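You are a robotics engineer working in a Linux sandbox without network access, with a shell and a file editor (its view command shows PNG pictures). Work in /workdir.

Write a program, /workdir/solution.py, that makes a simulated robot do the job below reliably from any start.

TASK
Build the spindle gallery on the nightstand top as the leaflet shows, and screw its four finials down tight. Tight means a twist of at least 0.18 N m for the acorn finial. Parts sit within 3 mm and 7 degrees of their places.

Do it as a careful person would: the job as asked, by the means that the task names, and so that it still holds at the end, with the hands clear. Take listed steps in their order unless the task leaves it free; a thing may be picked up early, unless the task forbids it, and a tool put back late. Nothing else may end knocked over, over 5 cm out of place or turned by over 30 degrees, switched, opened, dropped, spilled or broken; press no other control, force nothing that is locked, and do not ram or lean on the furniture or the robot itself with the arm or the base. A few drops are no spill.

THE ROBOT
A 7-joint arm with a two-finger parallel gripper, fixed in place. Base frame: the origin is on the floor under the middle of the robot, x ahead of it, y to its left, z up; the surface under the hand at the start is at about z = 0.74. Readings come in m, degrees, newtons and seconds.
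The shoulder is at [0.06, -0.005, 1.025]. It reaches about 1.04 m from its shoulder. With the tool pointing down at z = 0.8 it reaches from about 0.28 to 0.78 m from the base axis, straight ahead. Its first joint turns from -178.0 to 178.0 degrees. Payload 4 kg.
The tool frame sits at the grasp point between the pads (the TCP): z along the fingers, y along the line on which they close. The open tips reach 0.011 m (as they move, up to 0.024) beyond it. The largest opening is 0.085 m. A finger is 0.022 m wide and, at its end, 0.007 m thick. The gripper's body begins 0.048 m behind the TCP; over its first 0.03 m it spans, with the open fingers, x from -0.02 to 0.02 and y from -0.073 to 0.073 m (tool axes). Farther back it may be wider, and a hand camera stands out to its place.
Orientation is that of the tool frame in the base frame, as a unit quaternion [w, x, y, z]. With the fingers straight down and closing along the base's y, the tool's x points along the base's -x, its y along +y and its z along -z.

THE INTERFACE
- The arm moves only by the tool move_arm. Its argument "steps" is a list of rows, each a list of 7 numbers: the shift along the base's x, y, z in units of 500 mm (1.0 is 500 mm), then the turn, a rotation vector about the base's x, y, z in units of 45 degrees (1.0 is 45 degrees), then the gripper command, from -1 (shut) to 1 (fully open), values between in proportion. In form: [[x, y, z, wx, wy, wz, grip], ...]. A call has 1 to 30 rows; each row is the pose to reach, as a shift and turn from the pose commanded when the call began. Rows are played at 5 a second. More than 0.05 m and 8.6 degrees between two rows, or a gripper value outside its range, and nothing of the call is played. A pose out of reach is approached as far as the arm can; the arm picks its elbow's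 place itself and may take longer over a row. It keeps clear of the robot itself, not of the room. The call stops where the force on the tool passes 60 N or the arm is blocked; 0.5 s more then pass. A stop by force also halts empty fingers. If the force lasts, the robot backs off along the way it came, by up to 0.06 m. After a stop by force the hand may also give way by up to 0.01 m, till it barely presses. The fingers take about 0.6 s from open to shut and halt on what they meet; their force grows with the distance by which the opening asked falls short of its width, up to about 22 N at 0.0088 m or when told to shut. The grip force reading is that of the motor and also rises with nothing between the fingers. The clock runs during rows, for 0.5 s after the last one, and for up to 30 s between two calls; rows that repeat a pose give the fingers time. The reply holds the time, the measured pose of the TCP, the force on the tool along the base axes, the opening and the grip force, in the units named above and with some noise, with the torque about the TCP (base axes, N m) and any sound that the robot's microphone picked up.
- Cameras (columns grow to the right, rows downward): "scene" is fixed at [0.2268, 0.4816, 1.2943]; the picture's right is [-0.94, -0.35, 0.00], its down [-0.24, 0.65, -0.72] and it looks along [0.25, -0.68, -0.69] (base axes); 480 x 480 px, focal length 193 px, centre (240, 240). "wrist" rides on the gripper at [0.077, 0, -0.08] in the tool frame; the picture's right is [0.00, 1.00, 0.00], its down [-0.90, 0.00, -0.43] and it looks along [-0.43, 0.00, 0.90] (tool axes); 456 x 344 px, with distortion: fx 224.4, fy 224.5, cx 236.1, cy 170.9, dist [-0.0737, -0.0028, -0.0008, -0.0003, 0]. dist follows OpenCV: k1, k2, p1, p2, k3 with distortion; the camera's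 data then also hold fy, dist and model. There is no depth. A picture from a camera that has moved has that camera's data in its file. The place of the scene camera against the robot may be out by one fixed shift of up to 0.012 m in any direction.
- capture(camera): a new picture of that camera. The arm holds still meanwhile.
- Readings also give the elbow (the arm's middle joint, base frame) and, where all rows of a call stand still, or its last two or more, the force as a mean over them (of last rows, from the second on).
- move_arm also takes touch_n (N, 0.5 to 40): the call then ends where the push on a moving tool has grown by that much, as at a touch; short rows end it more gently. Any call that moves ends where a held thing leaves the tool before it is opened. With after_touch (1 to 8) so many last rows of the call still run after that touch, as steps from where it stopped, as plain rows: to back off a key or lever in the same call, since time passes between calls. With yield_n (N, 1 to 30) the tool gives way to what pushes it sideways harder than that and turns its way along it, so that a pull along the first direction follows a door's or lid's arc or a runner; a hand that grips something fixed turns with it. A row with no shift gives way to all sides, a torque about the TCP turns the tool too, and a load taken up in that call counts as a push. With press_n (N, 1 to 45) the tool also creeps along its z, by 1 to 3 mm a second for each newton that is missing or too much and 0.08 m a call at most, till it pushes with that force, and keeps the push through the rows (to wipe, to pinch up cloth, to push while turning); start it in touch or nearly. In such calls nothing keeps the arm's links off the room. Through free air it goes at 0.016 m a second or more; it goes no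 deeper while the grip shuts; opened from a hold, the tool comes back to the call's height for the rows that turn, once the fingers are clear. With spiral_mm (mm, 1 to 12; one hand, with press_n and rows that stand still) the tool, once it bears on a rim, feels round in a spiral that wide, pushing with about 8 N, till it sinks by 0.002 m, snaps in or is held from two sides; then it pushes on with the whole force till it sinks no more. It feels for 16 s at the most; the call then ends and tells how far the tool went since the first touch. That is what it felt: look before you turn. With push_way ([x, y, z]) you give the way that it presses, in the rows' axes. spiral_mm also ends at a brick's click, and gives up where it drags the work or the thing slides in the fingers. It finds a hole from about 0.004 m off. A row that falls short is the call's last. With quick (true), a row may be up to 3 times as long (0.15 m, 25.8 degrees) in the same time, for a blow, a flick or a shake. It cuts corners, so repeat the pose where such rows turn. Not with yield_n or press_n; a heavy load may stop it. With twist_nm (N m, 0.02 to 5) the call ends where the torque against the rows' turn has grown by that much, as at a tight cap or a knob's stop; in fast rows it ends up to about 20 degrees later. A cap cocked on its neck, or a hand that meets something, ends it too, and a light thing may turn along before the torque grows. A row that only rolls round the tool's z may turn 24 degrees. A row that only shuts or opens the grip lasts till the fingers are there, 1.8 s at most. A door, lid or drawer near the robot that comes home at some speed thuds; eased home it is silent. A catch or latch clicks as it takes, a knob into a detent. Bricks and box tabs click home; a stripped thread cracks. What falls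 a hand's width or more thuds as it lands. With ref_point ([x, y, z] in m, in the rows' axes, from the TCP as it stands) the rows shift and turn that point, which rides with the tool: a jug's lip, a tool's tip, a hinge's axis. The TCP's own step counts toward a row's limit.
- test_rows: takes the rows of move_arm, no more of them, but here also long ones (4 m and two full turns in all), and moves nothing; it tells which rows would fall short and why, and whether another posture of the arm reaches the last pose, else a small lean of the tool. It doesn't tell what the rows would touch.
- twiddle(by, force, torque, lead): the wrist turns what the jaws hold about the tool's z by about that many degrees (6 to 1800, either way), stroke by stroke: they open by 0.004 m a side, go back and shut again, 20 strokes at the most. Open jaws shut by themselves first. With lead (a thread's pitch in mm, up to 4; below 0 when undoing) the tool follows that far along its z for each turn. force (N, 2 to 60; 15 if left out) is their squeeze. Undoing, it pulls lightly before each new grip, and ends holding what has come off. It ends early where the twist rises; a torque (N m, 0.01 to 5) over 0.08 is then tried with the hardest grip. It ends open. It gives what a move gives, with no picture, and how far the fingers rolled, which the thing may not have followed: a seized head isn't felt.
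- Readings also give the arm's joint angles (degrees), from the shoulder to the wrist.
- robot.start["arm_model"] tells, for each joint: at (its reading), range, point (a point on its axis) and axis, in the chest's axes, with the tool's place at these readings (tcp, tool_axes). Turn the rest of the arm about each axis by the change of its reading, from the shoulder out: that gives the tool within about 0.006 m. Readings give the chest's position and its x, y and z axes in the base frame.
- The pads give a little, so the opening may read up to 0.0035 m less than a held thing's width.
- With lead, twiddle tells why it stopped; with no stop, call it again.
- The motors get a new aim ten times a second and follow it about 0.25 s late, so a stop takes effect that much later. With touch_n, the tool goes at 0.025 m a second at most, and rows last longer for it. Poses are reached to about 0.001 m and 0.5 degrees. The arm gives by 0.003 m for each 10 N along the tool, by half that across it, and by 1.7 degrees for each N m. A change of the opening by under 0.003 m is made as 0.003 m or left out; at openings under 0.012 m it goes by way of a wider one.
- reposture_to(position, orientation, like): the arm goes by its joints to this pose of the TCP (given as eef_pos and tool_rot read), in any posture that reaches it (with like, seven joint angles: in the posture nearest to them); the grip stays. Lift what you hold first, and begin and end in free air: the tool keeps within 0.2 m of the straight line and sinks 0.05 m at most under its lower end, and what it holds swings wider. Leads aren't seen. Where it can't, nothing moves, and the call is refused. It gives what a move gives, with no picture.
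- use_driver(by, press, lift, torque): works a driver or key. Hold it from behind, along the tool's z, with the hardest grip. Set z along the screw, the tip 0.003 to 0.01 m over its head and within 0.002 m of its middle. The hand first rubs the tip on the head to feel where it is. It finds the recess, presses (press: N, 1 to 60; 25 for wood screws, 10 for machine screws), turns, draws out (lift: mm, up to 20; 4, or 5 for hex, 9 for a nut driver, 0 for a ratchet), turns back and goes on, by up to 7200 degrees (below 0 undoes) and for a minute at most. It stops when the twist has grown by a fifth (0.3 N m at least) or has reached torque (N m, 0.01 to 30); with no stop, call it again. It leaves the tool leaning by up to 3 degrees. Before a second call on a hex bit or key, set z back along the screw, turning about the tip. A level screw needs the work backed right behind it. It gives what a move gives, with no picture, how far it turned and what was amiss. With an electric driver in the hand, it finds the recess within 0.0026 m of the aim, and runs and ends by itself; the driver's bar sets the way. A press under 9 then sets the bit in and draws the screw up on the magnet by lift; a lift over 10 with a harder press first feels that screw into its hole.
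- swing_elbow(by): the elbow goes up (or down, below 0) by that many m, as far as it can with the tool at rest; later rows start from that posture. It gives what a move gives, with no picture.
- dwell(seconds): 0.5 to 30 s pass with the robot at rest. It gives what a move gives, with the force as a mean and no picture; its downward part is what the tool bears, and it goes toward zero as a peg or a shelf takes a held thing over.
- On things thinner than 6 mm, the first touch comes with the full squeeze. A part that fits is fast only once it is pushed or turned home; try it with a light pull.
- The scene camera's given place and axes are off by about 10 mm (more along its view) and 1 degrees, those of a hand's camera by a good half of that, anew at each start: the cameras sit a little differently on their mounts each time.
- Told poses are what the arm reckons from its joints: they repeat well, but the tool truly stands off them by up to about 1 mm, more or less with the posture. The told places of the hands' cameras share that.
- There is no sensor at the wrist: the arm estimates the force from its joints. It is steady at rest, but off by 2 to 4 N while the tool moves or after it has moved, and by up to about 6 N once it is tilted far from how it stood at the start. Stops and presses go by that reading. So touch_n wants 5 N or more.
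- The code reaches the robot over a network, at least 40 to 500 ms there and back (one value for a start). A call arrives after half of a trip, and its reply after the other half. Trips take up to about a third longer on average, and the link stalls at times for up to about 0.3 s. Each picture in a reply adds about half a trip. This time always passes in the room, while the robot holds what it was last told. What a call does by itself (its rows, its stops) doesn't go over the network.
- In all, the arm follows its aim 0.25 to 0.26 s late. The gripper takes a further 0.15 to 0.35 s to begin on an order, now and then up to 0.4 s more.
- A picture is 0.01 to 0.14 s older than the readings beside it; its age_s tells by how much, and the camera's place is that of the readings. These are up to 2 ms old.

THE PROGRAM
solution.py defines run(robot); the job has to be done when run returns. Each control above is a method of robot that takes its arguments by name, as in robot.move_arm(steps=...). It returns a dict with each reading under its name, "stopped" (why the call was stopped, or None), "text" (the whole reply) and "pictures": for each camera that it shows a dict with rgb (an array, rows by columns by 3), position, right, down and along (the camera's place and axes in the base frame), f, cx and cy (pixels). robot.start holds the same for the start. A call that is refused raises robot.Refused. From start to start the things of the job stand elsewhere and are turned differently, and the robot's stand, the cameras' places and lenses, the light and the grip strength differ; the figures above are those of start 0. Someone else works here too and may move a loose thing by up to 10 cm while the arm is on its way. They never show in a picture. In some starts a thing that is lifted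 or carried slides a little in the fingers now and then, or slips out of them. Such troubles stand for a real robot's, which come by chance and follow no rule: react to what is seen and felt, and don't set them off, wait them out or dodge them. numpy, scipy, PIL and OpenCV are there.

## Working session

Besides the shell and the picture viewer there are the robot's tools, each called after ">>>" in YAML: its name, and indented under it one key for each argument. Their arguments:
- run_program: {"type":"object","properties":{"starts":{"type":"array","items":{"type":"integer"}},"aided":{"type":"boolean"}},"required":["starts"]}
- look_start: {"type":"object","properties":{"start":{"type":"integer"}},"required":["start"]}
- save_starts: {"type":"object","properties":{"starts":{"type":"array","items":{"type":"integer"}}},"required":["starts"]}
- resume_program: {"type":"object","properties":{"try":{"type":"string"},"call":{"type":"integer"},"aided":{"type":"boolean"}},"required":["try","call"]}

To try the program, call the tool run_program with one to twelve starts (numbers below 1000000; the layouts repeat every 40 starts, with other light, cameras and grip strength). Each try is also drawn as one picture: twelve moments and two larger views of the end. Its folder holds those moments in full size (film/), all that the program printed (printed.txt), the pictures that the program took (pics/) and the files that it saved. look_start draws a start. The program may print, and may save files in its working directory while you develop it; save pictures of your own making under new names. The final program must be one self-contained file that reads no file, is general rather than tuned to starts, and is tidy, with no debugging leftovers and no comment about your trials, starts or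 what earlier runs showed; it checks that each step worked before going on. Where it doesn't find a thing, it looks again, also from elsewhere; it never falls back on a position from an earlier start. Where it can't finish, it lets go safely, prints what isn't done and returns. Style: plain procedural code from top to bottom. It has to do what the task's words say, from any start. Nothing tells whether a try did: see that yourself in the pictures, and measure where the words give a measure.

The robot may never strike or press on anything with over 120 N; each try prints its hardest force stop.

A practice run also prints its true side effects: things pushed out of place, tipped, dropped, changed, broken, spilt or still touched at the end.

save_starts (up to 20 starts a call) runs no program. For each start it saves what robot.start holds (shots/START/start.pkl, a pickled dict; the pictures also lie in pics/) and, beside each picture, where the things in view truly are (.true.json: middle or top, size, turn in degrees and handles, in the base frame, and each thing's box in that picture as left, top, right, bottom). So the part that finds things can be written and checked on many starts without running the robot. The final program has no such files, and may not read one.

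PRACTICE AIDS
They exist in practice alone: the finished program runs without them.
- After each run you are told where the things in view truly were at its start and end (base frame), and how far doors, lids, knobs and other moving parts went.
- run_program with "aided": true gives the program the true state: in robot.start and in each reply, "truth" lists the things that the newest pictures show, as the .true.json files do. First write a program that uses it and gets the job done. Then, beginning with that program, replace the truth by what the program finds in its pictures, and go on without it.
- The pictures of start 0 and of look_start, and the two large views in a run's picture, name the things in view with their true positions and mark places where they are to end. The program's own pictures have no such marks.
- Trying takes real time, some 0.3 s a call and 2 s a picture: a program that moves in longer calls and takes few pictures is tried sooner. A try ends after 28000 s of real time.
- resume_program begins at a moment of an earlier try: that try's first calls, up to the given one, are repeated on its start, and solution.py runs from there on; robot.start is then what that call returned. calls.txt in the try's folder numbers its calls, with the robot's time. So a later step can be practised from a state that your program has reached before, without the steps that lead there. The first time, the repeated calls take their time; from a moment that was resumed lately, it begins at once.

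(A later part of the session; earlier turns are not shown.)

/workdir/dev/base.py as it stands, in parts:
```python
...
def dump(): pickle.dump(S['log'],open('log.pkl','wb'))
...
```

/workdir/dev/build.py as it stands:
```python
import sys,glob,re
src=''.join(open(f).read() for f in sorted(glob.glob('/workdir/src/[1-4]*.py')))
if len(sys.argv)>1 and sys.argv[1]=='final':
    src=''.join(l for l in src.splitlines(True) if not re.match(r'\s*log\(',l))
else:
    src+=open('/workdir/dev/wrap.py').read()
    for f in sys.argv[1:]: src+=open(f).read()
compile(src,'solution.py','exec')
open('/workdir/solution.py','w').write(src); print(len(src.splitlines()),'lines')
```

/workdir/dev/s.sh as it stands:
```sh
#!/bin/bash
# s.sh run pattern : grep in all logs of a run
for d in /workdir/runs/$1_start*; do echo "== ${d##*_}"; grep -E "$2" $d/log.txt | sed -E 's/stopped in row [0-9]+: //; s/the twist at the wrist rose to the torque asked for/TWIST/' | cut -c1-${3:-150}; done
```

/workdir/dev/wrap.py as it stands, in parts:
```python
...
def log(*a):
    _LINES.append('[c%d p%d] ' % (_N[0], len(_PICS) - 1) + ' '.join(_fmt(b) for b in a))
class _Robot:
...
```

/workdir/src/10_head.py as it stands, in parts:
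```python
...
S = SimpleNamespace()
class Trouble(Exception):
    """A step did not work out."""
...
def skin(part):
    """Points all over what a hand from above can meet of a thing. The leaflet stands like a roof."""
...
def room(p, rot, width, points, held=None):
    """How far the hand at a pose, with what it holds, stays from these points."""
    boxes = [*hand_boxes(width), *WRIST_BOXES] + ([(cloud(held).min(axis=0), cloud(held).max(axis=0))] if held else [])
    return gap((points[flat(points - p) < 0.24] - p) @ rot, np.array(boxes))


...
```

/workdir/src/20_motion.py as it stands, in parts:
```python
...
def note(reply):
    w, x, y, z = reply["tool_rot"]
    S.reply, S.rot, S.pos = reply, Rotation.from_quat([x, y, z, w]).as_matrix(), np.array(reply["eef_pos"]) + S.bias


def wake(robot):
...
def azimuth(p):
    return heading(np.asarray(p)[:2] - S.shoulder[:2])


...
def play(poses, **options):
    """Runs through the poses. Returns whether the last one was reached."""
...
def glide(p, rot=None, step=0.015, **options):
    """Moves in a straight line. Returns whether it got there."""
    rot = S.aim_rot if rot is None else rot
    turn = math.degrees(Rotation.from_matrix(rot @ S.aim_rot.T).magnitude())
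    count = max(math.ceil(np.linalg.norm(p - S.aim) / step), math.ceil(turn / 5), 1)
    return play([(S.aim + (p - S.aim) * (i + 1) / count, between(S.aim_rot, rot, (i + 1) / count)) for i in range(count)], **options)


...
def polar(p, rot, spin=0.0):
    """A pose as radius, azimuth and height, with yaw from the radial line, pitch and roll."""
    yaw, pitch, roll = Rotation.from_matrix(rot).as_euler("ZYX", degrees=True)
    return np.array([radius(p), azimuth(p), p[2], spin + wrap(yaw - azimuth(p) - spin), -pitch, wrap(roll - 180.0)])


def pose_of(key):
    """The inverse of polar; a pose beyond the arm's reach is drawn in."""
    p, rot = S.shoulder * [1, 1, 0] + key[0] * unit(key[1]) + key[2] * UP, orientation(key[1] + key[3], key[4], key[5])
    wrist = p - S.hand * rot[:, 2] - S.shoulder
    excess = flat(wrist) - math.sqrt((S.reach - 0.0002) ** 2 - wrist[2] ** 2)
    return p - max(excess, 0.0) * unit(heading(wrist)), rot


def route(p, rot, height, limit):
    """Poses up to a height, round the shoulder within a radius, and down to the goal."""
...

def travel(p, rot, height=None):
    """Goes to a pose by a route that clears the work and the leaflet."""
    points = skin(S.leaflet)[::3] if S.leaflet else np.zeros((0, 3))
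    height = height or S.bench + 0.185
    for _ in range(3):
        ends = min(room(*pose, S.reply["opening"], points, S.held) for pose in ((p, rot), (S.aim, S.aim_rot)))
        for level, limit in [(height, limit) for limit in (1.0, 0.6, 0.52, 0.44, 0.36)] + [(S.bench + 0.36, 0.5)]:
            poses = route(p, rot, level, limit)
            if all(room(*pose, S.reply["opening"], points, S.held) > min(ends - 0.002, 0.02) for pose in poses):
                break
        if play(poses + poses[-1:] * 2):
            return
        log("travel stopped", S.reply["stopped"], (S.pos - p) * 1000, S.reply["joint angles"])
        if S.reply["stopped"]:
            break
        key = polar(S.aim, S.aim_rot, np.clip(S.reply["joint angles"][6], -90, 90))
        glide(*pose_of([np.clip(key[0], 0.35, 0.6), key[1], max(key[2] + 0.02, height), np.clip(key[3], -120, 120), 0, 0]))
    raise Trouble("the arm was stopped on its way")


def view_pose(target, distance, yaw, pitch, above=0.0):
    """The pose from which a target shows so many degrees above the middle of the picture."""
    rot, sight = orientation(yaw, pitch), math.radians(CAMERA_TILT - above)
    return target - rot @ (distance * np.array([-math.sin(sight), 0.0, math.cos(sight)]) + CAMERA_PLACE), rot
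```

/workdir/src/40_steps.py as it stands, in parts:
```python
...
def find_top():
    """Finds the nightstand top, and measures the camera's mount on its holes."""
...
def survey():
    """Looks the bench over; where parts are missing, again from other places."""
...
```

>>> resume_program:
  try: "021_start14"
  call: 18

```text
start 14: the program ran to its end; ended at 40 s after 3 calls; force stops 0; side effects: none; picture: runs/022_start14/film.png
truly, at the start (base frame, m): nightstand top middle [0.525, 0.216, 0.787], turned -82.0 degrees; corner post middle [0.405, -0.251, 0.765], turned -21.0 degrees; corner post middle [0.37, -0.189, 0.765], turned 144.0 degrees; corner post middle [0.712, -0.164, 0.765], turned 13.0 degrees; corner post middle [0.611, -0.012, 0.765], turned 20.0 degrees; turned spindle middle [0.395, 0.52, 0.783], turned -90.0 degrees; turned spindle middle [0.395, 0.475, 0.783], turned -90.0 degrees; turned spindle middle [0.395, 0.43, 0.783], turned -90.0 degrees; turned spindle middle [0.44, 0.52, 0.783], turned -90.0 degrees; turned spindle middle [0.44, 0.475, 0.783], turned -90.0 degrees; turned spindle middle [0.44, 0.43, 0.783], turned -90.0 degrees; turned spindle middle [0.485, 0.52, 0.783], turned -90.0 degrees; turned spindle middle [0.485, 0.475, 0.783], turned -90.0 degrees; turned spindle middle [0.485, 0.43, 0.783], turned -90.0 degrees; long rail middle [0.353, 0.25, 0.748], turned 103.0 degrees; short rail middle [0.456, -0.008, 0.748], turned 9.0 degrees
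truly, at the end (base frame, m): nightstand top middle [0.525, 0.216, 0.787], turned -82.0 degrees; corner post middle [0.405, -0.251, 0.765], turned -21.0 degrees; corner post middle [0.37, -0.189, 0.765], turned 144.0 degrees; corner post middle [0.712, -0.164, 0.765], turned 13.0 degrees; corner post middle [0.611, -0.012, 0.765], turned 20.0 degrees; turned spindle middle [0.395, 0.52, 0.783], turned -90.0 degrees; turned spindle middle [0.395, 0.475, 0.783], turned -90.0 degrees; turned spindle middle [0.395, 0.43, 0.783], turned -90.0 degrees; turned spindle middle [0.44, 0.52, 0.783], turned -90.0 degrees; turned spindle middle [0.44, 0.475, 0.783], turned -90.0 degrees; turned spindle middle [0.44, 0.43, 0.783], turned -90.0 degrees; turned spindle middle [0.485, 0.52, 0.783], turned -90.0 degrees; turned spindle middle [0.485, 0.475, 0.783], turned -90.0 degrees; turned spindle middle [0.485, 0.43, 0.783], turned -90.0 degrees; long rail middle [0.353, 0.25, 0.748], turned 103.0 degrees; short rail middle [0.456, -0.008, 0.748], turned 9.0 degrees
[144.8, -57.8, 89.2, 104.8, 59.4, 68.1, -3.2]
20 False
clock: 39.9
eef_pos: [0.3012, 0.4457, 1.0706]
tool_rot: [-0.146, 0.783, 0.572, 0.195]
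wrist_force: [-1.3, -0.7, -1.6]
moment: [0.21, -0.25, -0.09]
opening: 0.0851
grip_force: 0.0
joint angles: [175.5, -30.7, 89.9, 100.6, 41.7, 54.4, -22.9]
elbow: [0.27, -0.005, 1.39]
out of reach, approached as far as the arm can: row 17 (row 17: joint 1 at its end (1 is at the shoulder); short by 0.023 m and 1.0 degrees)
joints allow a turn about the tool's z of: [160.0, -200.0]
chest position: [0.0001, -0.0001, 1.0247]
chest axes: [[1.0, 0.0, 0.0], [0.0, 1.0, 0.0], [0.0, 0.0, 1.0]]
would fall short: row 1 (row 1: joint 1 at its end (1 is at the shoulder); short by 0.111 m and 4.0 degrees; another posture of the arm reaches the last pose)
[ 0.51 61.65  1.07 10.56 28.2   0.36]
```

```bash
cd /workdir && python3 - <<'E'
s=open('src/20_motion.py').read()
old=s[s.index("def travel("):s.index("def view_pose")]
new='''def unwind():
    """Rises high over the bench, and there sets the arm's joints straight."""
    log("unwind", S.reply["joint angles"], polar(S.pos, S.rot))
    side, level = azimuth(S.pos), S.bench + 0.38
    play(route(*pose_of([0.48, side, level, np.clip(S.reply["joint angles"][6], -120, 120), 0, 0]), level, 0.48))
    if S.pos[2] > level - 0.05:
        p, rot = pose_of([0.5, side, level, 0, 0, 0])
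        x, y, z, w = Rotation.from_matrix(rot).as_quat()
        try:
            note(S.robot.reposture_to(position=p.tolist(), orientation=[w, x, y, z], like=[side, 25, 0, 55, 0, 100, 0]))
        except S.robot.Refused as refusal:
            print("The arm stays as it is:", refusal)
        S.aim, S.aim_rot = S.pos, S.rot
        log("unwound", S.reply["joint angles"], polar(S.pos, S.rot))


def travel(p, rot, height=None):
    """Goes to a pose by a route that clears the work and the leaflet."""
    points = skin(S.leaflet)[::3] if S.leaflet else np.zeros((0, 3))
    height = height or S.bench + 0.185
    for attempt in range(3):
        if attempt or abs(S.reply["joint angles"][0] - azimuth(S.pos)) > (100 if S.held else 60):
            unwind()
        ends = min(room(*pose, S.reply["opening"], points, S.held) for pose in ((p, rot), (S.aim, S.aim_rot)))
        for level, limit in [(height, limit) for limit in (1.0, 0.6, 0.52, 0.44, 0.36)] + [(S.bench + 0.36, 0.5)]:
            poses = route(p, rot, level, limit)
            if all(room(*pose, S.reply["opening"], points, S.held) > min(ends - 0.002, 0.02) for pose in poses):
                break
        if play(poses + poses[-1:] * 2) or not S.reply["stopped"] and np.linalg.norm(S.pos - p) < 0.012 and glide(p, rot):
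            log("at", polar(S.pos, S.rot), S.reply["joint angles"])
            return
        log("travel stopped", S.reply["stopped"], (S.pos - p) * 1000, S.reply["joint angles"], [l for l in S.reply["text"].split("\\n") if "reach" in l])
        if S.reply["stopped"]:
            break
    raise Trouble("the arm was stopped on its way")


'''
open('src/20_motion.py','w').write(s.replace(old,new))
E
cat > dev/x2.py <<'E'

def run(robot):
    try:
        robot=_Robot(robot); wake(robot); find_top(); survey()
    except Exception: log(traceback.format_exc())
    open('log.txt', 'w').write('\n'.join(_LINES) + '\n')
    pickle.dump(_PICS, open('pics.pkl', 'wb'))
E
python3 dev/build.py dev/x2.py
```

```text
1264 lines
```

>>> run_program:
  starts: [9,14,26]

```text
start 9: the program ran to its end; ended at 65 s after 38 calls; force stops 0; side effects: none; picture: runs/023_start9/film.png
truly, at the start (base frame, m): nightstand top middle [0.479, 0.21, 0.787], turned -97.0 degrees; corner post middle [0.403, -0.32, 0.765], turned -31.0 degrees; corner post middle [0.355, -0.186, 0.765], turned 169.0 degrees; corner post middle [0.501, 0.015, 0.765], turned 99.0 degrees; corner post middle [0.372, -0.143, 0.765], turned 171.0 degrees; turned spindle middle [0.345, 0.43, 0.783], turned -90.0 degrees; turned spindle middle [0.39, 0.475, 0.783], turned -90.0 degrees; turned spindle middle [0.39, 0.43, 0.783], turned -90.0 degrees; turned spindle middle [0.435, 0.52, 0.783], turned -90.0 degrees; turned spindle middle [0.435, 0.475, 0.783], turned -90.0 degrees; turned spindle middle [0.435, 0.43, 0.783], turned -90.0 degrees; long rail middle [0.303, 0.242, 0.748], turned 101.0 degrees; short rail middle [0.353, 0.0, 0.748], turned -4.0 degrees; short rail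 middle [0.574, -0.123, 0.748], turned -14.0 degrees; acorn finial middle [0.619, -0.212, 0.755], turned -59.0 degrees; acorn finial middle [0.4, -0.213, 0.755], turned -75.0 degrees
truly, at the end (base frame, m): nightstand top middle [0.479, 0.21, 0.787], turned -97.0 degrees; corner post middle [0.403, -0.32, 0.765], turned -31.0 degrees; corner post middle [0.355, -0.186, 0.765], turned 169.0 degrees; corner post middle [0.501, 0.015, 0.765], turned 99.0 degrees; corner post middle [0.372, -0.143, 0.765], turned 171.0 degrees; turned spindle middle [0.345, 0.52, 0.783], turned -90.0 degrees; turned spindle middle [0.345, 0.475, 0.783], turned -90.0 degrees; turned spindle middle [0.345, 0.43, 0.783], turned -90.0 degrees; turned spindle middle [0.39, 0.52, 0.783], turned -90.0 degrees; turned spindle middle [0.39, 0.475, 0.783], turned -90.0 degrees; turned spindle middle [0.39, 0.43, 0.783], turned -90.0 degrees; turned spindle middle [0.435, 0.52, 0.783], turned -90.0 degrees; turned spindle middle [0.435, 0.475, 0.783], turned -90.0 degrees; turned spindle middle [0.435, 0.43, 0.783], turned -90.0 degrees; long rail middle [0.303, 0.242, 0.748], turned 101.0 degrees; short rail middle [0.353, 0.0, 0.748], turned -4.0 degrees

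start 14: the program ran to its end; ended at 70 s after 39 calls; force stops 0; side effects: none; picture: runs/023_start14/film.png
truly, at the start (base frame, m): nightstand top middle [0.525, 0.216, 0.787], turned -82.0 degrees; corner post middle [0.405, -0.251, 0.765], turned -21.0 degrees; corner post middle [0.37, -0.189, 0.765], turned 144.0 degrees; corner post middle [0.712, -0.164, 0.765], turned 13.0 degrees; corner post middle [0.611, -0.012, 0.765], turned 20.0 degrees; turned spindle middle [0.395, 0.52, 0.783], turned -90.0 degrees; turned spindle middle [0.395, 0.475, 0.783], turned -90.0 degrees; turned spindle middle [0.395, 0.43, 0.783], turned -90.0 degrees; turned spindle middle [0.44, 0.52, 0.783], turned -90.0 degrees; turned spindle middle [0.44, 0.475, 0.783], turned -90.0 degrees; turned spindle middle [0.44, 0.43, 0.783], turned -90.0 degrees; turned spindle middle [0.485, 0.52, 0.783], turned -90.0 degrees; turned spindle middle [0.485, 0.475, 0.783], turned -90.0 degrees; turned spindle middle [0.485, 0.43, 0.783], turned -90.0 degrees; long rail middle [0.353, 0.25, 0.748], turned 103.0 degrees; short rail middle [0.456, -0.008, 0.748], turned 9.0 degrees
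truly, at the end (base frame, m): nightstand top middle [0.525, 0.216, 0.787], turned -82.0 degrees; corner post middle [0.405, -0.251, 0.765], turned -21.0 degrees; corner post middle [0.37, -0.189, 0.765], turned 144.0 degrees; corner post middle [0.712, -0.164, 0.765], turned 13.0 degrees; corner post middle [0.611, -0.012, 0.765], turned 20.0 degrees; turned spindle middle [0.395, 0.52, 0.783], turned -90.0 degrees; turned spindle middle [0.395, 0.475, 0.783], turned -90.0 degrees; turned spindle middle [0.395, 0.43, 0.783], turned -90.0 degrees; turned spindle middle [0.44, 0.52, 0.783], turned -90.0 degrees; turned spindle middle [0.44, 0.475, 0.783], turned -90.0 degrees; turned spindle middle [0.44, 0.43, 0.783], turned -90.0 degrees; turned spindle middle [0.485, 0.52, 0.783], turned -90.0 degrees; turned spindle middle [0.485, 0.475, 0.783], turned -90.0 degrees; turned spindle middle [0.485, 0.43, 0.783], turned -90.0 degrees; long rail middle [0.353, 0.25, 0.748], turned 103.0 degrees; short rail middle [0.456, -0.008, 0.748], turned 9.0 degrees

start 26: the program ran to its end; ended at 73 s after 38 calls; force stops 0; side effects: none; picture: runs/023_start26/film.png
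truly, at the start (base frame, m): nightstand top middle [0.462, 0.188, 0.787], turned -84.0 degrees; corner post middle [0.383, -0.253, 0.765], turned 116.0 degrees; corner post middle [0.5, -0.224, 0.765], turned -59.0 degrees; corner post middle [0.377, -0.339, 0.765], turned 71.0 degrees; corner post middle [0.507, -0.342, 0.765], turned 30.0 degrees; turned spindle middle [0.345, 0.47, 0.783], turned -90.0 degrees; turned spindle middle [0.345, 0.425, 0.783], turned -90.0 degrees; turned spindle middle [0.345, 0.38, 0.783], turned -90.0 degrees; turned spindle middle [0.39, 0.47, 0.783], turned -90.0 degrees; turned spindle middle [0.39, 0.425, 0.783], turned -90.0 degrees; turned spindle middle [0.39, 0.38, 0.783], turned -90.0 degrees; turned spindle middle [0.435, 0.47, 0.783], turned -90.0 degrees; turned spindle middle [0.435, 0.425, 0.783], turned -90.0 degrees; turned spindle middle [0.435, 0.38, 0.783], turned -90.0 degrees; long rail middle [0.294, 0.142, 0.748], turned 87.0 degrees; short rail middle [0.575, -0.15, 0.748], turned -74.0 degrees
truly, at the end (base frame, m): nightstand top middle [0.462, 0.188, 0.787], turned -84.0 degrees; corner post middle [0.383, -0.253, 0.765], turned 116.0 degrees; corner post middle [0.5, -0.224, 0.765], turned -59.0 degrees; corner post middle [0.377, -0.339, 0.765], turned 71.0 degrees; corner post middle [0.507, -0.342, 0.765], turned 30.0 degrees; turned spindle middle [0.345, 0.47, 0.783], turned -90.0 degrees; turned spindle middle [0.345, 0.425, 0.783], turned -90.0 degrees; turned spindle middle [0.345, 0.38, 0.783], turned -90.0 degrees; turned spindle middle [0.39, 0.47, 0.783], turned -90.0 degrees; turned spindle middle [0.39, 0.425, 0.783], turned -90.0 degrees; turned spindle middle [0.39, 0.38, 0.783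], turned -90.0 degrees; turned spindle middle [0.435, 0.47, 0.783], turned -90.0 degrees; turned spindle middle [0.435, 0.425, 0.783], turned -90.0 degrees; turned spindle middle [0.435, 0.38, 0.783], turned -90.0 degrees; long rail middle [0.294, 0.142, 0.748], turned 87.0 degrees; short rail middle [0.575, -0.15, 0.748], turned -74.0 degrees
```

```bash
cd /workdir; cut -c1-170 runs/023_start14/log.txt; dev/s.sh 023 "mount|unw|survey|stopped|leaflet" 220; cut -c1-170 runs/023_start26/log.txt | head -12
```

```text
[c0 p-1] unwind (121.0 -48.1 78.3 94 47 96.1 138.0) [   0.4    -6.83    1.04 -173.4     0.11    0.  ]
[c2 p-1] unwound (-5 26.3 3.6 58.7 -1.6 95 1.3) [ 0.5  -6.77  1.12  0.01 -0.    0.  ]
[c3 p-1] at [ 0.5  19.99  1.07  0.13 29.92  0.11] (12.1 6.9 -8.5 102.5 1.6 40.8 -1.1)
[c5 p0] at [ 0.44 24.62  0.91 -0.02 25.05 -0.03] (18.1 14.9 -7.3 125.7 7.6 14.6 -7.2)
[c7 p1] at [  0.51  25.91   0.91 -76.48  -0.1   -0.05] (33.1 34.3 12.2 85.3 -7.9 61.2 -69.6)
[c9 p2] at [   0.52   25.71    0.91 -150.94   -0.26    0.  ] (43.3 37.7 30.7 83.3 -20.3 64.4 -134.4)
[c12 p3] at [ 0.5  25.    0.91 -0.04  0.14  0.09] (20.5 33.2 -6.6 87.5 4.1 59.5 -3.2)
[c14 p4] at [ 0.51 23.59  0.91 76.64  0.07 -0.09] (8.3 36.7 -25.1 84.8 16.7 62.1 63.3)
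[c16 p5] at [  0.52  24.28   0.91 150.68  -0.02   0.34] (1.3 42.8 -41.9 80.9 29.6 67.8 128.1)
[c18 p6] at [ 0.47 20.98  0.92 44.07 15.08 -0.08] (-3.3 25.8 -22.8 102.9 -2.2 42.9 49.8)
[c19 p7] mount [ -5.48   0.6  -13.3   -3.75   7.5    5.87] 0.07 0.74
[c20 p7] at [ 0.52 74.97  1.07  0.06 32.22  0.01] (45.9 10.6 -34 101.5 12 38 -10.1)
[c22 p8] at [ 0.52 49.93  1.07  0.12 31.84  0.13] (29.2 9.6 -23.7 101.3 7.3 38.2 -5.8)
[c24 p9] at [ 0.52 24.98  1.07  0.18 32.09 -0.15] (13.7 8.8 -12.7 101.7 4 37.6 -3.1)
[c26 p10] at [ 0.52 -0.03  1.07 -0.19 32.16 -0.06] (-1.5 8.3 -1.4 102.0 0.5 37.5 -0.3)
[c28 p11] at [  0.52 -25.06   1.07   0.25  32.01  -0.22] (-16.8 8.2 9.9 102.2 -3.1 37.8 3.2)
[c30 p12] at [  0.52 -49.99   1.07  -0.17  31.94   0.21] (-32.2 8.3 21.2 102.3 -7.1 38.2 6.5)
[c32 p13] at [  0.36 -44.98   1.05  -0.03  12.02  -0.24] (-26.7 -1.1 18.2 108.2 0.6 60.8 -0.4)
[c34 p14] at [  0.36 -10.03   1.05  -0.02  11.97   0.13] (-9.4 -0.6 1.1 107.9 -0.2 60.8 0.5)
[c36 p15] at [ 0.36 25.01  1.05 -0.31 11.8   0.24] (8.2 -0.1 -16.1 107.3 -0.4 61 0.6)
[c38 p16] at [ 0.36 59.94  1.05  0.17 11.92 -0.27] (26 0.2 -33.5 107.1 0.2 60.8 0.6)
[c39 p17] leaflet 0.872
[c39 p17] long rail (0.679 0.000726)
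[c39 p17] short rail (0.861 0.000455)
[c39 p17] short rail (0.789 0.000461)
[c39 p17] found post [ 369.66 -188.39] 1
[c39 p17] found post [611.08 -12.43] 0.952
[c39 p17] found post [ 712.3  -164.77] 0.95
[c39 p17] found post [ 404.13 -250.35] 0.93
[c39 p17] found finial [ 478.01 -235.4 ] 0.928
[c39 p17] found finial [319.54 -24.42] 0.882
[c39 p17] found finial [355.65  49.8 ] 0.863
[c39 p17] found finial [ 630.89 -152.46] 0.82
[c39 p17] survey {'post': 0, 'spindle': 0, 'long rail': 0, 'short rail': 0, 'finial': 0}
== start14
[c0 p-1] unwind (121.0 -48.1 78.3 94 47 96.1 138.0) [   0.4    -6.83    1.04 -173.4     0.11    0.  ]
[c2 p-1] unwound (-5 26.3 3.6 58.7 -1.6 95 1.3) [ 0.5  -6.77  1.12  0.01 -0.    0.  ]
[c19 p7] mount [ -5.48   0.6  -13.3   -3.75   7.5    5.87] 0.07 0.74
[c39 p17] leaflet 0.872
[c39 p17] survey {'post': 0, 'spindle': 0, 'long rail': 0, 'short rail': 0, 'finial': 0}
== start26
[c18 p7] mount [-3.35 -6.68  7.82 -6.02  9.65  0.68] 0.0626 0.74
[c38 p17] leaflet 0.826
[c38 p17] survey {'post': 0, 'spindle': 0, 'long rail': 0, 'short rail': 0, 'finial': 0}
== start9
[c18 p7] mount [ 0.23 -0.03 15.59  3.83  9.9   0.72] 0.0708 0.74
[c38 p17] leaflet 0.816
[c38 p17] survey {'post': 0, 'spindle': 0, 'long rail': 0, 'short rail': 0, 'finial': 0}
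[c2 p-1] at [ 0.5  20.03  1.07  0.22 29.92  0.07] (10.1 7.1 -10.7 102.4 1.9 40.7 -1.1)
[c4 p0] at [ 0.36 25.5   0.91 -0.   25.06 -0.23] (14.9 6.3 -11.3 137.7 8.1 11.2 -7.9)
[c6 p1] at [  0.44  26.54   0.91 -76.85  -0.1   -0.05] (30.3 25.6 5.9 100.8 -3.3 53.9 -73.3)
[c8 p2] at [   0.46   26.02    0.91 -150.84    0.1    -0.05] (42.1 28.9 24 97.4 -13.6 56.7 -138.0)
[c11 p3] at [ 0.43 25.22  0.91 -0.27 -0.05 -0.22] (17.1 25.8 -11.2 101.2 6.3 53.6 -6)
[c13 p4] at [ 0.44 23.62  0.91 76.68  0.15 -0.18] (3.3 29.5 -29.2 99.1 16.9 55.6 61.4)
[c15 p5] at [  0.46  24.33   0.91 150.85   0.11   0.  ] (-5.9 36.7 -47.8 95.5 30.2 61.6 124.1)
[c17 p6] at [ 0.41 20.53  0.92 44.48 14.85  0.21] (-11.7 19.2 -28.9 114.4 -3.7 39.2 52.7)
[c18 p7] mount [-3.35 -6.68  7.82 -6.02  9.65  0.68] 0.0626 0.74
[c19 p7] at [ 0.52 75.17  1.07  0.04 32.01  0.27] (40.9 11.6 -40.4 101.1 14.5 38.6 -12.1)
[c21 p8] at [ 0.52 50.15  1.07  0.19 32.09  0.06] (24.2 10.3 -30 101.4 10 37.8 -8.1)
[c23 p9] at [ 0.52 25.1   1.07  0.28 32.15  0.03] (8.2 9.2 -19.1 101.7 5.6 37.6 -4.3)
```

```bash
cd /workdir && sed -i '/log("at", polar/d' src/20_motion.py && python3 dev/build.py
```

```text
1256 lines
```

>>> run_program:
  starts: [9,14,3,6,22]

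```text
start 9: the program ran to its end; ended at 1664 s after 669 calls; force stops 0; side effects: gal finial1 is still touched; picture: runs/024_start9/film.png
truly, at the start (base frame, m): nightstand top middle [0.479, 0.21, 0.787], turned -97.0 degrees; corner post middle [0.403, -0.32, 0.765], turned -31.0 degrees; corner post middle [0.355, -0.186, 0.765], turned 169.0 degrees; corner post middle [0.501, 0.015, 0.765], turned 99.0 degrees; corner post middle [0.372, -0.143, 0.765], turned 171.0 degrees; turned spindle middle [0.345, 0.43, 0.783], turned -90.0 degrees; turned spindle middle [0.39, 0.475, 0.783], turned -90.0 degrees; turned spindle middle [0.39, 0.43, 0.783], turned -90.0 degrees; turned spindle middle [0.435, 0.52, 0.783], turned -90.0 degrees; turned spindle middle [0.435, 0.475, 0.783], turned -90.0 degrees; turned spindle middle [0.435, 0.43, 0.783], turned -90.0 degrees; long rail middle [0.303, 0.242, 0.748], turned 101.0 degrees; short rail middle [0.353, 0.0, 0.748], turned -4.0 degrees; short rail middle [0.574, -0.123, 0.748], turned -14.0 degrees; acorn finial middle [0.619, -0.212, 0.755], turned -59.0 degrees; acorn finial middle [0.4, -0.213, 0.755], turned -75.0 degrees
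truly, at the end (base frame, m): nightstand top middle [0.48, 0.209, 0.787], turned -98.0 degrees; corner post middle [0.39, 0.085, 0.783], turned -140.0 degrees; corner post middle [0.532, 0.065, 0.783], turned 141.0 degrees; corner post middle [0.427, 0.353, 0.783], turned -149.0 degrees; corner post middle [0.57, 0.333, 0.783], turned 178.0 degrees; turned spindle middle [0.522, 0.34, 0.783], turned -107.0 degrees; turned spindle middle [0.551, 0.199, 0.783], turned -107.0 degrees; turned spindle middle [0.563, 0.289, 0.783], turned -98.0 degrees; turned spindle middle [0.485, 0.072, 0.783], turned -127.0 degrees; turned spindle middle [0.539, 0.11, 0.783], turned -97.0 degrees; turned spindle middle [0.557, 0.244, 0.783], turned -107.0 degrees; turned spindle middle [0.438, 0.079, 0.783], turned -127.0 degrees; turned spindle middle [0.545, 0.155, 0.783], turned -107.0 degrees; long rail middle [0.551, 0.2, 0.816], turned 82.0 degrees; short rail middle [0.499, 0.343, 0.816], turned -8.0 degrees; short rail middle [0.461, 0.075, 0.816], turned -8.0 degrees
Stopped: a finial does not go on
16 built; 2 troubles; [c669 p93] END 1663.6 cpu 28.7

start 14: the program ran to its end; ended at 1896 s after 621 calls; force stops 0; side effects: none; picture: runs/024_start14/film.png
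truly, at the start (base frame, m): nightstand top middle [0.525, 0.216, 0.787], turned -82.0 degrees; corner post middle [0.405, -0.251, 0.765], turned -21.0 degrees; corner post middle [0.37, -0.189, 0.765], turned 144.0 degrees; corner post middle [0.712, -0.164, 0.765], turned 13.0 degrees; corner post middle [0.611, -0.012, 0.765], turned 20.0 degrees; turned spindle middle [0.395, 0.52, 0.783], turned -90.0 degrees; turned spindle middle [0.395, 0.475, 0.783], turned -90.0 degrees; turned spindle middle [0.395, 0.43, 0.783], turned -90.0 degrees; turned spindle middle [0.44, 0.52, 0.783], turned -90.0 degrees; turned spindle middle [0.44, 0.475, 0.783], turned -90.0 degrees; turned spindle middle [0.44, 0.43, 0.783], turned -90.0 degrees; turned spindle middle [0.485, 0.52, 0.783], turned -90.0 degrees; turned spindle middle [0.485, 0.475, 0.783], turned -90.0 degrees; turned spindle middle [0.485, 0.43, 0.783], turned -90.0 degrees; long rail middle [0.353, 0.25, 0.748], turned 103.0 degrees; short rail middle [0.456, -0.008, 0.748], turned 9.0 degrees
truly, at the end (base frame, m): nightstand top middle [0.525, 0.217, 0.787], turned -83.0 degrees; corner post middle [0.614, 0.093, 0.783], turned -24.0 degrees; corner post middle [0.579, 0.361, 0.783], turned -138.0 degrees; corner post middle [0.471, 0.074, 0.783], turned -109.0 degrees; corner post middle [0.436, 0.342, 0.783], turned 157.0 degrees; turned spindle middle [0.531, 0.354, 0.783], turned -102.0 degrees; turned spindle middle [0.484, 0.348, 0.783], turned -102.0 degrees; long rail middle [0.596, 0.227, 0.816], turned 97.0 degrees; short rail middle [0.508, 0.351, 0.816], turned 7.0 degrees; short rail middle [0.543, 0.084, 0.816], turned 7.0 degrees; acorn finial middle [0.471, 0.074, 0.839], turned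 -7.0 degrees; acorn finial middle [0.614, 0.093, 0.839], turned 0.0 degrees; acorn finial middle [0.579, 0.36, 0.839], turned 124.0 degrees; acorn finial middle [0.436, 0.342, 0.839], turned -146.0 degrees
20 built; 0 troubles; [c621 p81] END 1895.9 cpu 19.9

start 3: the program ran to its end; ended at 1116 s after 576 calls; force stops 0; side effects: none; picture: runs/024_start3/film.png
truly, at the start (base frame, m): nightstand top middle [0.295, 0.553, 0.787], turned -42.0 degrees; corner post middle [0.422, 0.262, 0.765], turned 44.0 degrees; corner post middle [0.594, 0.457, 0.765], turned 145.0 degrees; corner post middle [0.511, 0.186, 0.765], turned 25.0 degrees; corner post middle [0.385, 0.313, 0.765], turned -179.0 degrees; turned spindle middle [0.017, 0.682, 0.783], turned -45.0 degrees; turned spindle middle [0.049, 0.651, 0.783], turned -45.0 degrees; turned spindle middle [0.081, 0.619, 0.783], turned -45.0 degrees; turned spindle middle [0.049, 0.714, 0.783], turned -45.0 degrees; turned spindle middle [0.081, 0.682, 0.783], turned -45.0 degrees; turned spindle middle [0.113, 0.651, 0.783], turned -45.0 degrees; turned spindle middle [0.081, 0.746, 0.783], turned -45.0 degrees; turned spindle middle [0.113, 0.714, 0.783], turned -45.0 degrees; turned spindle middle [0.145, 0.682, 0.783], turned -45.0 degrees; long rail middle [0.22, 0.433, 0.748], turned -45.0 degrees; short rail middle [0.498, 0.568, 0.748], turned 118.0 degrees
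truly, at the end (base frame, m): nightstand top middle [0.295, 0.553, 0.787], turned -41.0 degrees; corner post middle [0.242, 0.696, 0.783], turned 92.0 degrees; corner post middle [0.348, 0.409, 0.783], turned 14.0 degrees; corner post middle [0.146, 0.588, 0.783], turned -178.0 degrees; corner post middle [0.444, 0.518, 0.783], turned 140.0 degrees; turned spindle middle [0.377, 0.577, 0.783], turned -46.0 degrees; turned spindle middle [0.275, 0.666, 0.783], turned -36.0 degrees; turned spindle middle [0.081, 0.619, 0.783], turned -43.0 degrees; turned spindle middle [0.21, 0.66, 0.783], turned -57.0 degrees; turned spindle middle [0.343, 0.606, 0.783], turned -46.0 degrees; turned spindle middle [0.309, 0.636, 0.783], turned -46.0 degrees; turned spindle middle [0.412, 0.481, 0.783], turned -76.0 degrees; turned spindle middle [0.178, 0.624, 0.783], turned -56.0 degrees; turned spindle middle [0.41, 0.548, 0.783], turned -36.0 degrees; long rail middle [0.22, 0.433, 0.748], turned -45.0 degrees; short rail middle [0.498, 0.568, 0.748], turned 118.0 degrees
The arm stays as it is: it found no way there; nothing moved
The arm stays as it is: it found no way there; nothing moved
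The arm stays as it is: it found no way there; nothing moved
Stopped: no spindle is to be found
12 built; 4 troubles; [c573 p146] END 1115.6 cpu 82

start 6: the program ran to its end; ended at 2103 s after 734 calls; force stops 0; side effects: none; picture: runs/024_start6/film.png
truly, at the start (base frame, m): nightstand top middle [0.433, 0.54, 0.787], turned 145.0 degrees; corner post middle [0.58, 0.109, 0.765], turned 27.0 degrees; corner post middle [0.478, 0.257, 0.765], turned -107.0 degrees; corner post middle [0.76, 0.349, 0.765], turned 109.0 degrees; corner post middle [0.534, 0.17, 0.765], turned -30.0 degrees; turned spindle middle [0.124, 0.647, 0.783], turned -45.0 degrees; turned spindle middle [0.156, 0.615, 0.783], turned -45.0 degrees; turned spindle middle [0.187, 0.583, 0.783], turned -45.0 degrees; turned spindle middle [0.156, 0.679, 0.783], turned -45.0 degrees; turned spindle middle [0.187, 0.647, 0.783], turned -45.0 degrees; turned spindle middle [0.219, 0.615, 0.783], turned -45.0 degrees; turned spindle middle [0.187, 0.711, 0.783], turned -45.0 degrees; turned spindle middle [0.219, 0.679, 0.783], turned -45.0 degrees; turned spindle middle [0.251, 0.647, 0.783], turned -45.0 degrees; long rail middle [0.255, 0.447, 0.748], turned -45.0 degrees; short rail middle [0.616, 0.398, 0.748], turned 58.0 degrees
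truly, at the end (base frame, m): nightstand top middle [0.403, 0.515, 0.787], turned 145.0 degrees; corner post middle [0.555, 0.497, 0.783], turned 34.0 degrees; corner post middle [0.472, 0.378, 0.783], turned 137.0 degrees; corner post middle [0.251, 0.534, 0.783], turned 135.0 degrees; turned spindle middle [0.528, 0.457, 0.783], turned -80.0 degrees; turned spindle middle [0.5, 0.418, 0.783], turned -90.0 degrees; long rail middle [0.362, 0.455, 0.816], turned -35.0 degrees; short rail middle [0.514, 0.437, 0.816], turned -125.0 degrees; short rail middle [0.293, 0.592, 0.816], turned -125.0 degrees; acorn finial middle [0.555, 0.496, 0.839], turned 103.0 degrees; acorn finial middle [0.334, 0.651, 0.839], turned 10.0 degrees; acorn finial middle [0.251, 0.533, 0.839], turned 180.0 degrees; acorn finial middle [0.472, 0.378, 0.839], turned 150.0 degrees
20 built; 0 troubles; [c734 p121] END 2103.2 cpu 31.8

start 22: the program ran to its end; ended at 2056 s after 719 calls; force stops 0; side effects: none; picture: runs/024_start22/film.png
truly, at the start (base frame, m): nightstand top middle [0.336, 0.575, 0.787], turned 143.0 degrees; corner post middle [0.501, 0.235, 0.765], turned -153.0 degrees; corner post middle [0.325, 0.375, 0.765], turned -175.0 degrees; corner post middle [0.556, 0.496, 0.765], turned -160.0 degrees; corner post middle [0.528, 0.163, 0.765], turned -77.0 degrees; turned spindle middle [0.017, 0.682, 0.783], turned -45.0 degrees; turned spindle middle [0.049, 0.651, 0.783], turned -45.0 degrees; turned spindle middle [0.081, 0.619, 0.783], turned -45.0 degrees; turned spindle middle [0.049, 0.714, 0.783], turned -45.0 degrees; turned spindle middle [0.081, 0.682, 0.783], turned -45.0 degrees; turned spindle middle [0.113, 0.651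, 0.783], turned -45.0 degrees; turned spindle middle [0.081, 0.746, 0.783], turned -45.0 degrees; turned spindle middle [0.113, 0.714, 0.783], turned -45.0 degrees; turned spindle middle [0.145, 0.682, 0.783], turned -45.0 degrees; long rail middle [0.205, 0.416, 0.748], turned -43.0 degrees; short rail middle [0.458, 0.417, 0.748], turned 43.0 degrees
truly, at the end (base frame, m): nightstand top middle [0.34, 0.54, 0.787], turned 148.0 degrees; corner post middle [0.493, 0.53, 0.783], turned -174.0 degrees; corner post middle [0.417, 0.408, 0.783], turned 53.0 degrees; corner post middle [0.187, 0.55, 0.783], turned 90.0 degrees; turned spindle middle [0.468, 0.489, 0.783], turned -77.0 degrees; turned spindle middle [0.443, 0.448, 0.783], turned -77.0 degrees; long rail middle [0.302, 0.479, 0.816], turned -32.0 degrees; short rail middle [0.225, 0.611, 0.816], turned -122.0 degrees; short rail middle [0.455, 0.469, 0.816], turned -122.0 degrees; acorn finial middle [0.263, 0.672, 0.839], turned -172.0 degrees; acorn finial middle [0.493, 0.53, 0.839], turned 109.0 degrees; acorn finial middle [0.187, 0.55, 0.839], turned -147.0 degrees; acorn finial middle [0.417, 0.408, 0.839], turned 57.0 degrees
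The arm stays as it is: it found no way there; nothing moved
The arm stays as it is: it found no way there; nothing moved
The arm stays as it is: it found no way there; nothing moved
20 built; 2 troubles; [c716 p124] END 2056.0 cpu 43.1
```

```bash
cd /workdir; dev/s.sh 024 "TROUBLE|LOST|unw|stopped|SOUND|STOP|blocked|pull" 200 | head -80; echo; grep -n -A60 "STEP (finial" runs/024_start9/log.txt | cut -c1-170 | head -70
```

```text
== start14
[c0 p-1] unwind (121.0 -48.1 78.3 94 47 96.1 138.0) [   0.4    -6.83    1.04 -173.4     0.11    0.  ]
[c2 p-1] unwound (-5 26.3 3.6 58.7 -1.6 95 1.3) [ 0.5  -6.77  1.12  0.01 -0.    0.  ]
[c60 p20] seated [ 0.28 -0.06  0.23] TOUCH (-0.8 -1.9 0.8)
[c65 p20] height 0.687 TOUCH (0.4 -1.1 1)
[c89 p23] seated [-0.15  0.46 -0.38] TOUCH (-0.5 -0.3 0.6)
[c94 p23] height 0.611 TOUCH (0.6 -1.4 0)
[c117 p26] seated [ 0.59  0.17 -0.08] TOUCH (0.8 -0.5 1.5)
[c122 p26] height 0.627 TOUCH (-1.8 -1.9 0.9)
[c150 p29] seated [ 0.39  0.49 -0.4 ] TOUCH (-0.5 -1.8 -0.9)
[c156 p29] height 0.627 TOUCH (-0.3 -0.5 -0.3)
[c179 p32] height 0.742 TOUCH (-0.2 -0.1 0.2)
[c197 p35] probe [0. 0.] [ 0.09  0.09 -2.4 ] TOUCH (-1.1 -1 -1)
[c200 p35] probe [0.  6.5] [ 5.09 -4.41 -0.1 ] TOUCH (-0.8 -1.5 0.3)
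[c203 p35] probe [0. 0.] [-0.01  0.39 -6.7 ] TOUCH (-0.7 -0.6 0.6)
[c208 p35] height 0.638 TOUCH (1.7 -2.6 1)
[c227 p38] probe [0. 0.] [-0.07  0.11 -6.73] TOUCH (0.7 -2.5 0.8)
[c232 p38] height 0.712 TOUCH (0.2 -0.2 1.1)
[c250 p41] probe [0. 0.] [-0.35  0.01 -6.58] TOUCH (0.2 -2.6 -0.2)
[c255 p41] height 0.827 TOUCH (-1.6 -0.6 1.5)
[c271 p44] probe [0. 0.] [-0.22 -0.09 -6.64] TOUCH (0 -0.5 0.2)
[c276 p44] height 0.988 TOUCH (-0.3 -2.3 0.7)
[c300 p47] height 0.988 TOUCH (-1.3 -1.9 1.8)
[c317 p50] probe [0. 0.] [-0.31 -0.03 -6.7 ] TOUCH (0.7 -1.3 1.1)
[c322 p50] height 0.686 TOUCH (0.9 -1.7 -0.1)
[c341 p53] probe [0. 0.] [ 0.13 -0.03 -6.46] TOUCH (1.9 -0.2 0.6)
[c346 p53] height 0.752 TOUCH (-0.5 -3 0.6)
[c365 p56] probe [0. 0.] [-0.38 -0.32 -6.85] TOUCH (1 -0.6 0.1)
[c370 p56] height 0.807 TOUCH (-0.1 -1 1.2)
[c394 p59] height 0.987 TOUCH (-0.2 -3.4 1.5)
[c398 p59] height 0.487 TOUCH (-0.2 -1.5 1.5)
[c420 p63] seated [ 0.03  0.3  -0.37] TOUCH (-0.4 -0.2 0)
[c425 p63] height 0.613 TOUCH (0.9 -0.4 0.9)
[c429 p63] height 0.813 TOUCH (-0.7 -1.3 2.5)
[c451 p67] seated [0.2  0.35 0.1 ] TOUCH (0.8 -3.6 0.9)
[c456 p67] height 0.923 TOUCH (0.5 -2 0.8)
[c460 p67] height 0.923 TOUCH (-0.6 -1.8 0.2)
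[c476 p70] probe [0. 0.] [ 0.61 -0.1   0.67] TOUCH (-1.1 -1.8 1.4)
[c479 p70] probe [0.  6.5] [ 4.31 -4.2   0.97] TOUCH (-0.7 -1.8 1)
[c482 p70] probe [0. 0.] [-0.09 -0.1  -0.93] TOUCH (0.9 -2.5 -0.7)
[c488 p70] probe [1.2 0. ] [1.11 1.3  0.97] TOUCH (0 -2.2 1)
[c494 p70] probe [0.6  1.04] [ 0.61 -0.2  -3.63] TOUCH (-0.3 -2.2 -2.7)
[c507 p70] height 0.797 TOUCH (-0.8 -0.7 1.7)
[c523 p73] probe [0. 0.] [-0.41  0.26 -4.35] TOUCH (-0.3 -1.5 1.4)
[c536 p73] height 0.533 TOUCH (0.3 -1.5 1.4)
[c557 p76] probe [0. 0.] [-0.11 -0.5  -4.58] TOUCH (-0.1 -1.9 0.9)
[c567 p76] height 0.654 TOUCH (0 -3 0.6)
[c605 p81] probe [0. 0.] [-0.98 -0.67 -4.3 ] TOUCH (0.3 -2.2 0.6)
[c619 p81] height 0.344 TOUCH (1.5 -3 0.3)
== start22
[c40 p18] unwind (27.8 3.3 -73.2 106.3 4 60.8 -2.9) [ 0.36 99.38  1.05 -0.09 11.99 -0.14]
[c41 p18] unwound (70.4 33 -58.6 62 27.9 98.3 -23.8) [ 0.48 99.41  1.12 -3.08 -0.08  0.09]
[c60 p21] seated [ 0.15 -0.    0.  ] TOUCH (3.3 -0.3 1.7)
[c66 p21] height 0.316 TOUCH (2.5 0.3 2.9)
[c94 p24] seated [-0.03 -0.14 -0.1 ] TOUCH (2.9 -2.1 1.1)
[c99 p24] height 0.116 TOUCH (1 -0.1 2.2)
[c124 p27] seated [-0.23  0.63 -0.3 ] TOUCH (1.3 -1.4 1.5)
[c129 p27] height 0.285 TOUCH (-1.2 1.3 2.8)
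[c150 p30] seated [ 0.26 -0.12  0.04] TOUCH (2.9 0.1 0)
[c155 p30] height 0.706 TOUCH (-0.8 1.5 1.1)
[c177 p33] height 0.506 TOUCH (1.7 0.4 0.5)
[c194 p36] probe [0. 0.] [-0.01  0.09 -6.5 ] TOUCH (1.4 -1.6 2.4)
[c199 p36] height 0.406 TOUCH (1.6 0.8 0.5)
[c220 p39] height 0.233 TOUCH (4.3 0.8 2.4)
[c241 p42] probe [0. 0.] [-0.54 -0.23 -6.53] TOUCH (1.1 -0.4 2.2)
[c246 p42] height 0.6 TOUCH (0.7 -0.1 0.6)
[c268 p45] height 0.25 TOUCH (1.7 -0.6 1.9)
[c293 p48] height 0.332 TOUCH (2.1 2.1 2.1)
[c318 p51] height 0.332 TOUCH (1.6 2.6 1.5)
[c342 p54] probe [0. 0.] [-0.07  0.28 -6.77] TOUCH (2.5 0.4 2.1)
[c347 p54] height 0.262 TOUCH (-0.2 -0.2 1.3)
[c370 p57] height 0.139 TOUCH (1.8 0.5 4.3)
[c394 p60] height 0.536 TOUCH (3.4 -1 2.5)
[c398 p60] height 0.336 TOUCH (1.6 -0.9 2.1)
[c424 p64] height 0.436 TOUCH (1.2 -0.6 0.3)
[c428 p64] height 0.236 TOUCH (2.1 1.2 2.9)
[c464 p68] height 0.395 TOUCH (3.5 0.9 3.1)
[c468 p68] height 0.00189 TOUCH (1.6 0 3)
[c469 p68] pull [0.55 0.61 0.7  0.74] 0.709 [ -8.28 -30.91   0.  ]
[c473 p68] pulled [ -8.47 -31.13  -0.42] None (2.9 2.7 1) 0.0056

148:[c489 p67] STEP (finial (-0.135 0.072) 0 0.084) 915.9
149-[c491 p68] sight finial 0.881 0.352 [-1.1   0.33] 0
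150-[c495 p68] gripped finial 0.0632 350 0 0.04 0.0257 [ 0.23 -0.18  0.66] 925.4
151-[c500 p70] sight top 1 0.155 [0.59 0.05] 0.0687
152-[c504 p70] probe [0. 0.] [-0.16  0.07 -4.99] stopped in row 10: TOUCH (-1.2 -1.6 -0.5)
153-[c505 p70] twiddle [ 0.5  -0.2   2.41] None -163.5 900.0 6
154-[c506 p70] twiddle [0.2  1.4  1.51] None -163.7 900.0 6
155-[c507 p70] twiddle [-1.1   0.2   0.31] the twist at the wrist rose to the torque asked for -20.5 373.0 5
156-[c510 p70] twiddle [-1.6   1.9  -0.89] None -99.8 610.0 8
157-[c511 p70] twiddle [-0.4  -3.1  -0.89] the twist at the wrist rose to the torque asked for -95.2 335.0 8
158-[c516 p70] twiddle [ 0.2  -2.8  -0.99] None 6.8 557.0 7
159-[c517 p70] twiddle [ 2.   -3.7  -2.69] None -77.8 845.0 7
160-[c517 p70] TROUBLE a finial does not come tight
161-[c538 p80] leaflet 0.783
162-[c538 p80] found finial [ 399.94 -214.49] 0.962
163-[c538 p80] found finial [627.8   -1.64] 0.942
164-[c538 p80] found finial [ 619.14 -212.14] 0.884
165-[c538 p80] survey {'post': 0, 'spindle': 0, 'long rail': 0, 'short rail': 0, 'finial': 1}
166-[c558 p90] leaflet 0.738
167-[c558 p90] found finial [ 399.89 -213.88] 0.945
168-[c558 p90] found finial [627.72  -1.35] 0.933
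169-[c558 p90] found finial [ 618.87 -212.99] 0.885
170-[c558 p90] found finial [841.5    9.97] 0.558
171-[c558 p90] survey {'post': 0, 'spindle': 0, 'long rail': 0, 'short rail': 0, 'finial': 0}
172-[c560 p91] sight finial 0.953 0.347 [-1.32  0.7 ] 0
173-[c567 p91] gripped finial 1 330 0 0.04 0.0252 [0.72 0.12 0.02] 1520.5
174-[c572 p93] sight top 1 0.156 [ 0.45 -0.9 ] 0.0632
175-[c578 p93] probe [0. 0.] [ 0.21  0.55 20.26] stopped in row 14: TOUCH (-1.6 -1.9 -1.2)
176-[c582 p93] probe [0.  6.5] [ 4.11 -5.35 20.66] stopped in row 13: TOUCH (0 -0.1 -0.4)
177-[c588 p93] probe [0. 0.] [-0.69 -0.25 19.66] stopped in row 16: TOUCH (-0.9 0.8 -2.2)
178-[c592 p93] probe [1.2 0. ] [ 0.71  1.25 20.56] stopped in row 14: TOUCH (0.2 -1.3 -1.4)
179-[c595 p93] probe [0.6  1.04] [ 1.31 -1.05 20.66] stopped in row 15: TOUCH (-1.3 -0.7 -1.1)
180-[c601 p93] probe [-0.6   1.04] [-0.69 -0.35 19.96] stopped in row 16: TOUCH (-0.7 -1.3 -0.2)
181-[c607 p93] probe [-1.2  0. ] [-0.69 -0.15 19.66] stopped in row 16: TOUCH (-0.8 -0.5 -2.8)
182-[c613 p93] probe [-0.6  -1.04] [-0.69 -0.15 19.76] stopped in row 14: TOUCH (-0.8 -1.6 1)
183-[c619 p93] probe [ 0.6  -1.04] [-0.19  0.45 20.06] stopped in row 13: TOUCH (-0.1 0.3 0.8)
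184-[c622 p93] probe [2.3 0. ] [ 1.81  1.15 20.66] stopped in row 13: TOUCH (-1.1 0.1 0.7)
185-[c626 p93] probe [1.86 1.35] [ 1.91 -0.45 20.46] stopped in row 15: TOUCH (-3 -1.2 -0.6)
186-[c632 p93] probe [0.71 2.19] [ 1.81 -1.65 20.56] stopped in row 15: TOUCH (-2.4 -2.4 0.5)
187-[c637 p93] probe [-0.71  2.19] [ 0.01 -2.55 20.56] stopped in row 14: TOUCH (-0.8 -0.3 -1)
188-[c641 p93] probe [-1.86  1.35] [-1.29 -2.55 20.56] stopped in row 13: TOUCH (-0.5 -0.2 0.1)
189-[c646 p93] probe [-2.3  0. ] [-2.29 -1.15 20.46] stopped in row 14: TOUCH (-0.6 0 -0.5)
190-[c649 p93] probe [-1.86 -1.35] [-2.49 -0.15 20.66] stopped in row 14: TOUCH (-0.6 -2 0.3)
191-[c655 p93] probe [-0.71 -2.19] [-1.19  0.95 20.26] stopped in row 14: TOUCH (-0.2 -0.8 -0.3)
192-[c661 p93] probe [ 0.71 -2.19] [-0.29  1.65 20.56] stopped in row 13: TOUCH (-1.1 -1.1 -1.1)
193-[c667 p93] probe [ 1.86 -1.35] [ 1.11  1.45 20.46] stopped in row 14: TOUCH (-1.7 -0.1 0.2)
194-[c668 p93] TROUBLE a finial does not go on
195-[c669 p93] END 1663.6 cpu 28.7
```

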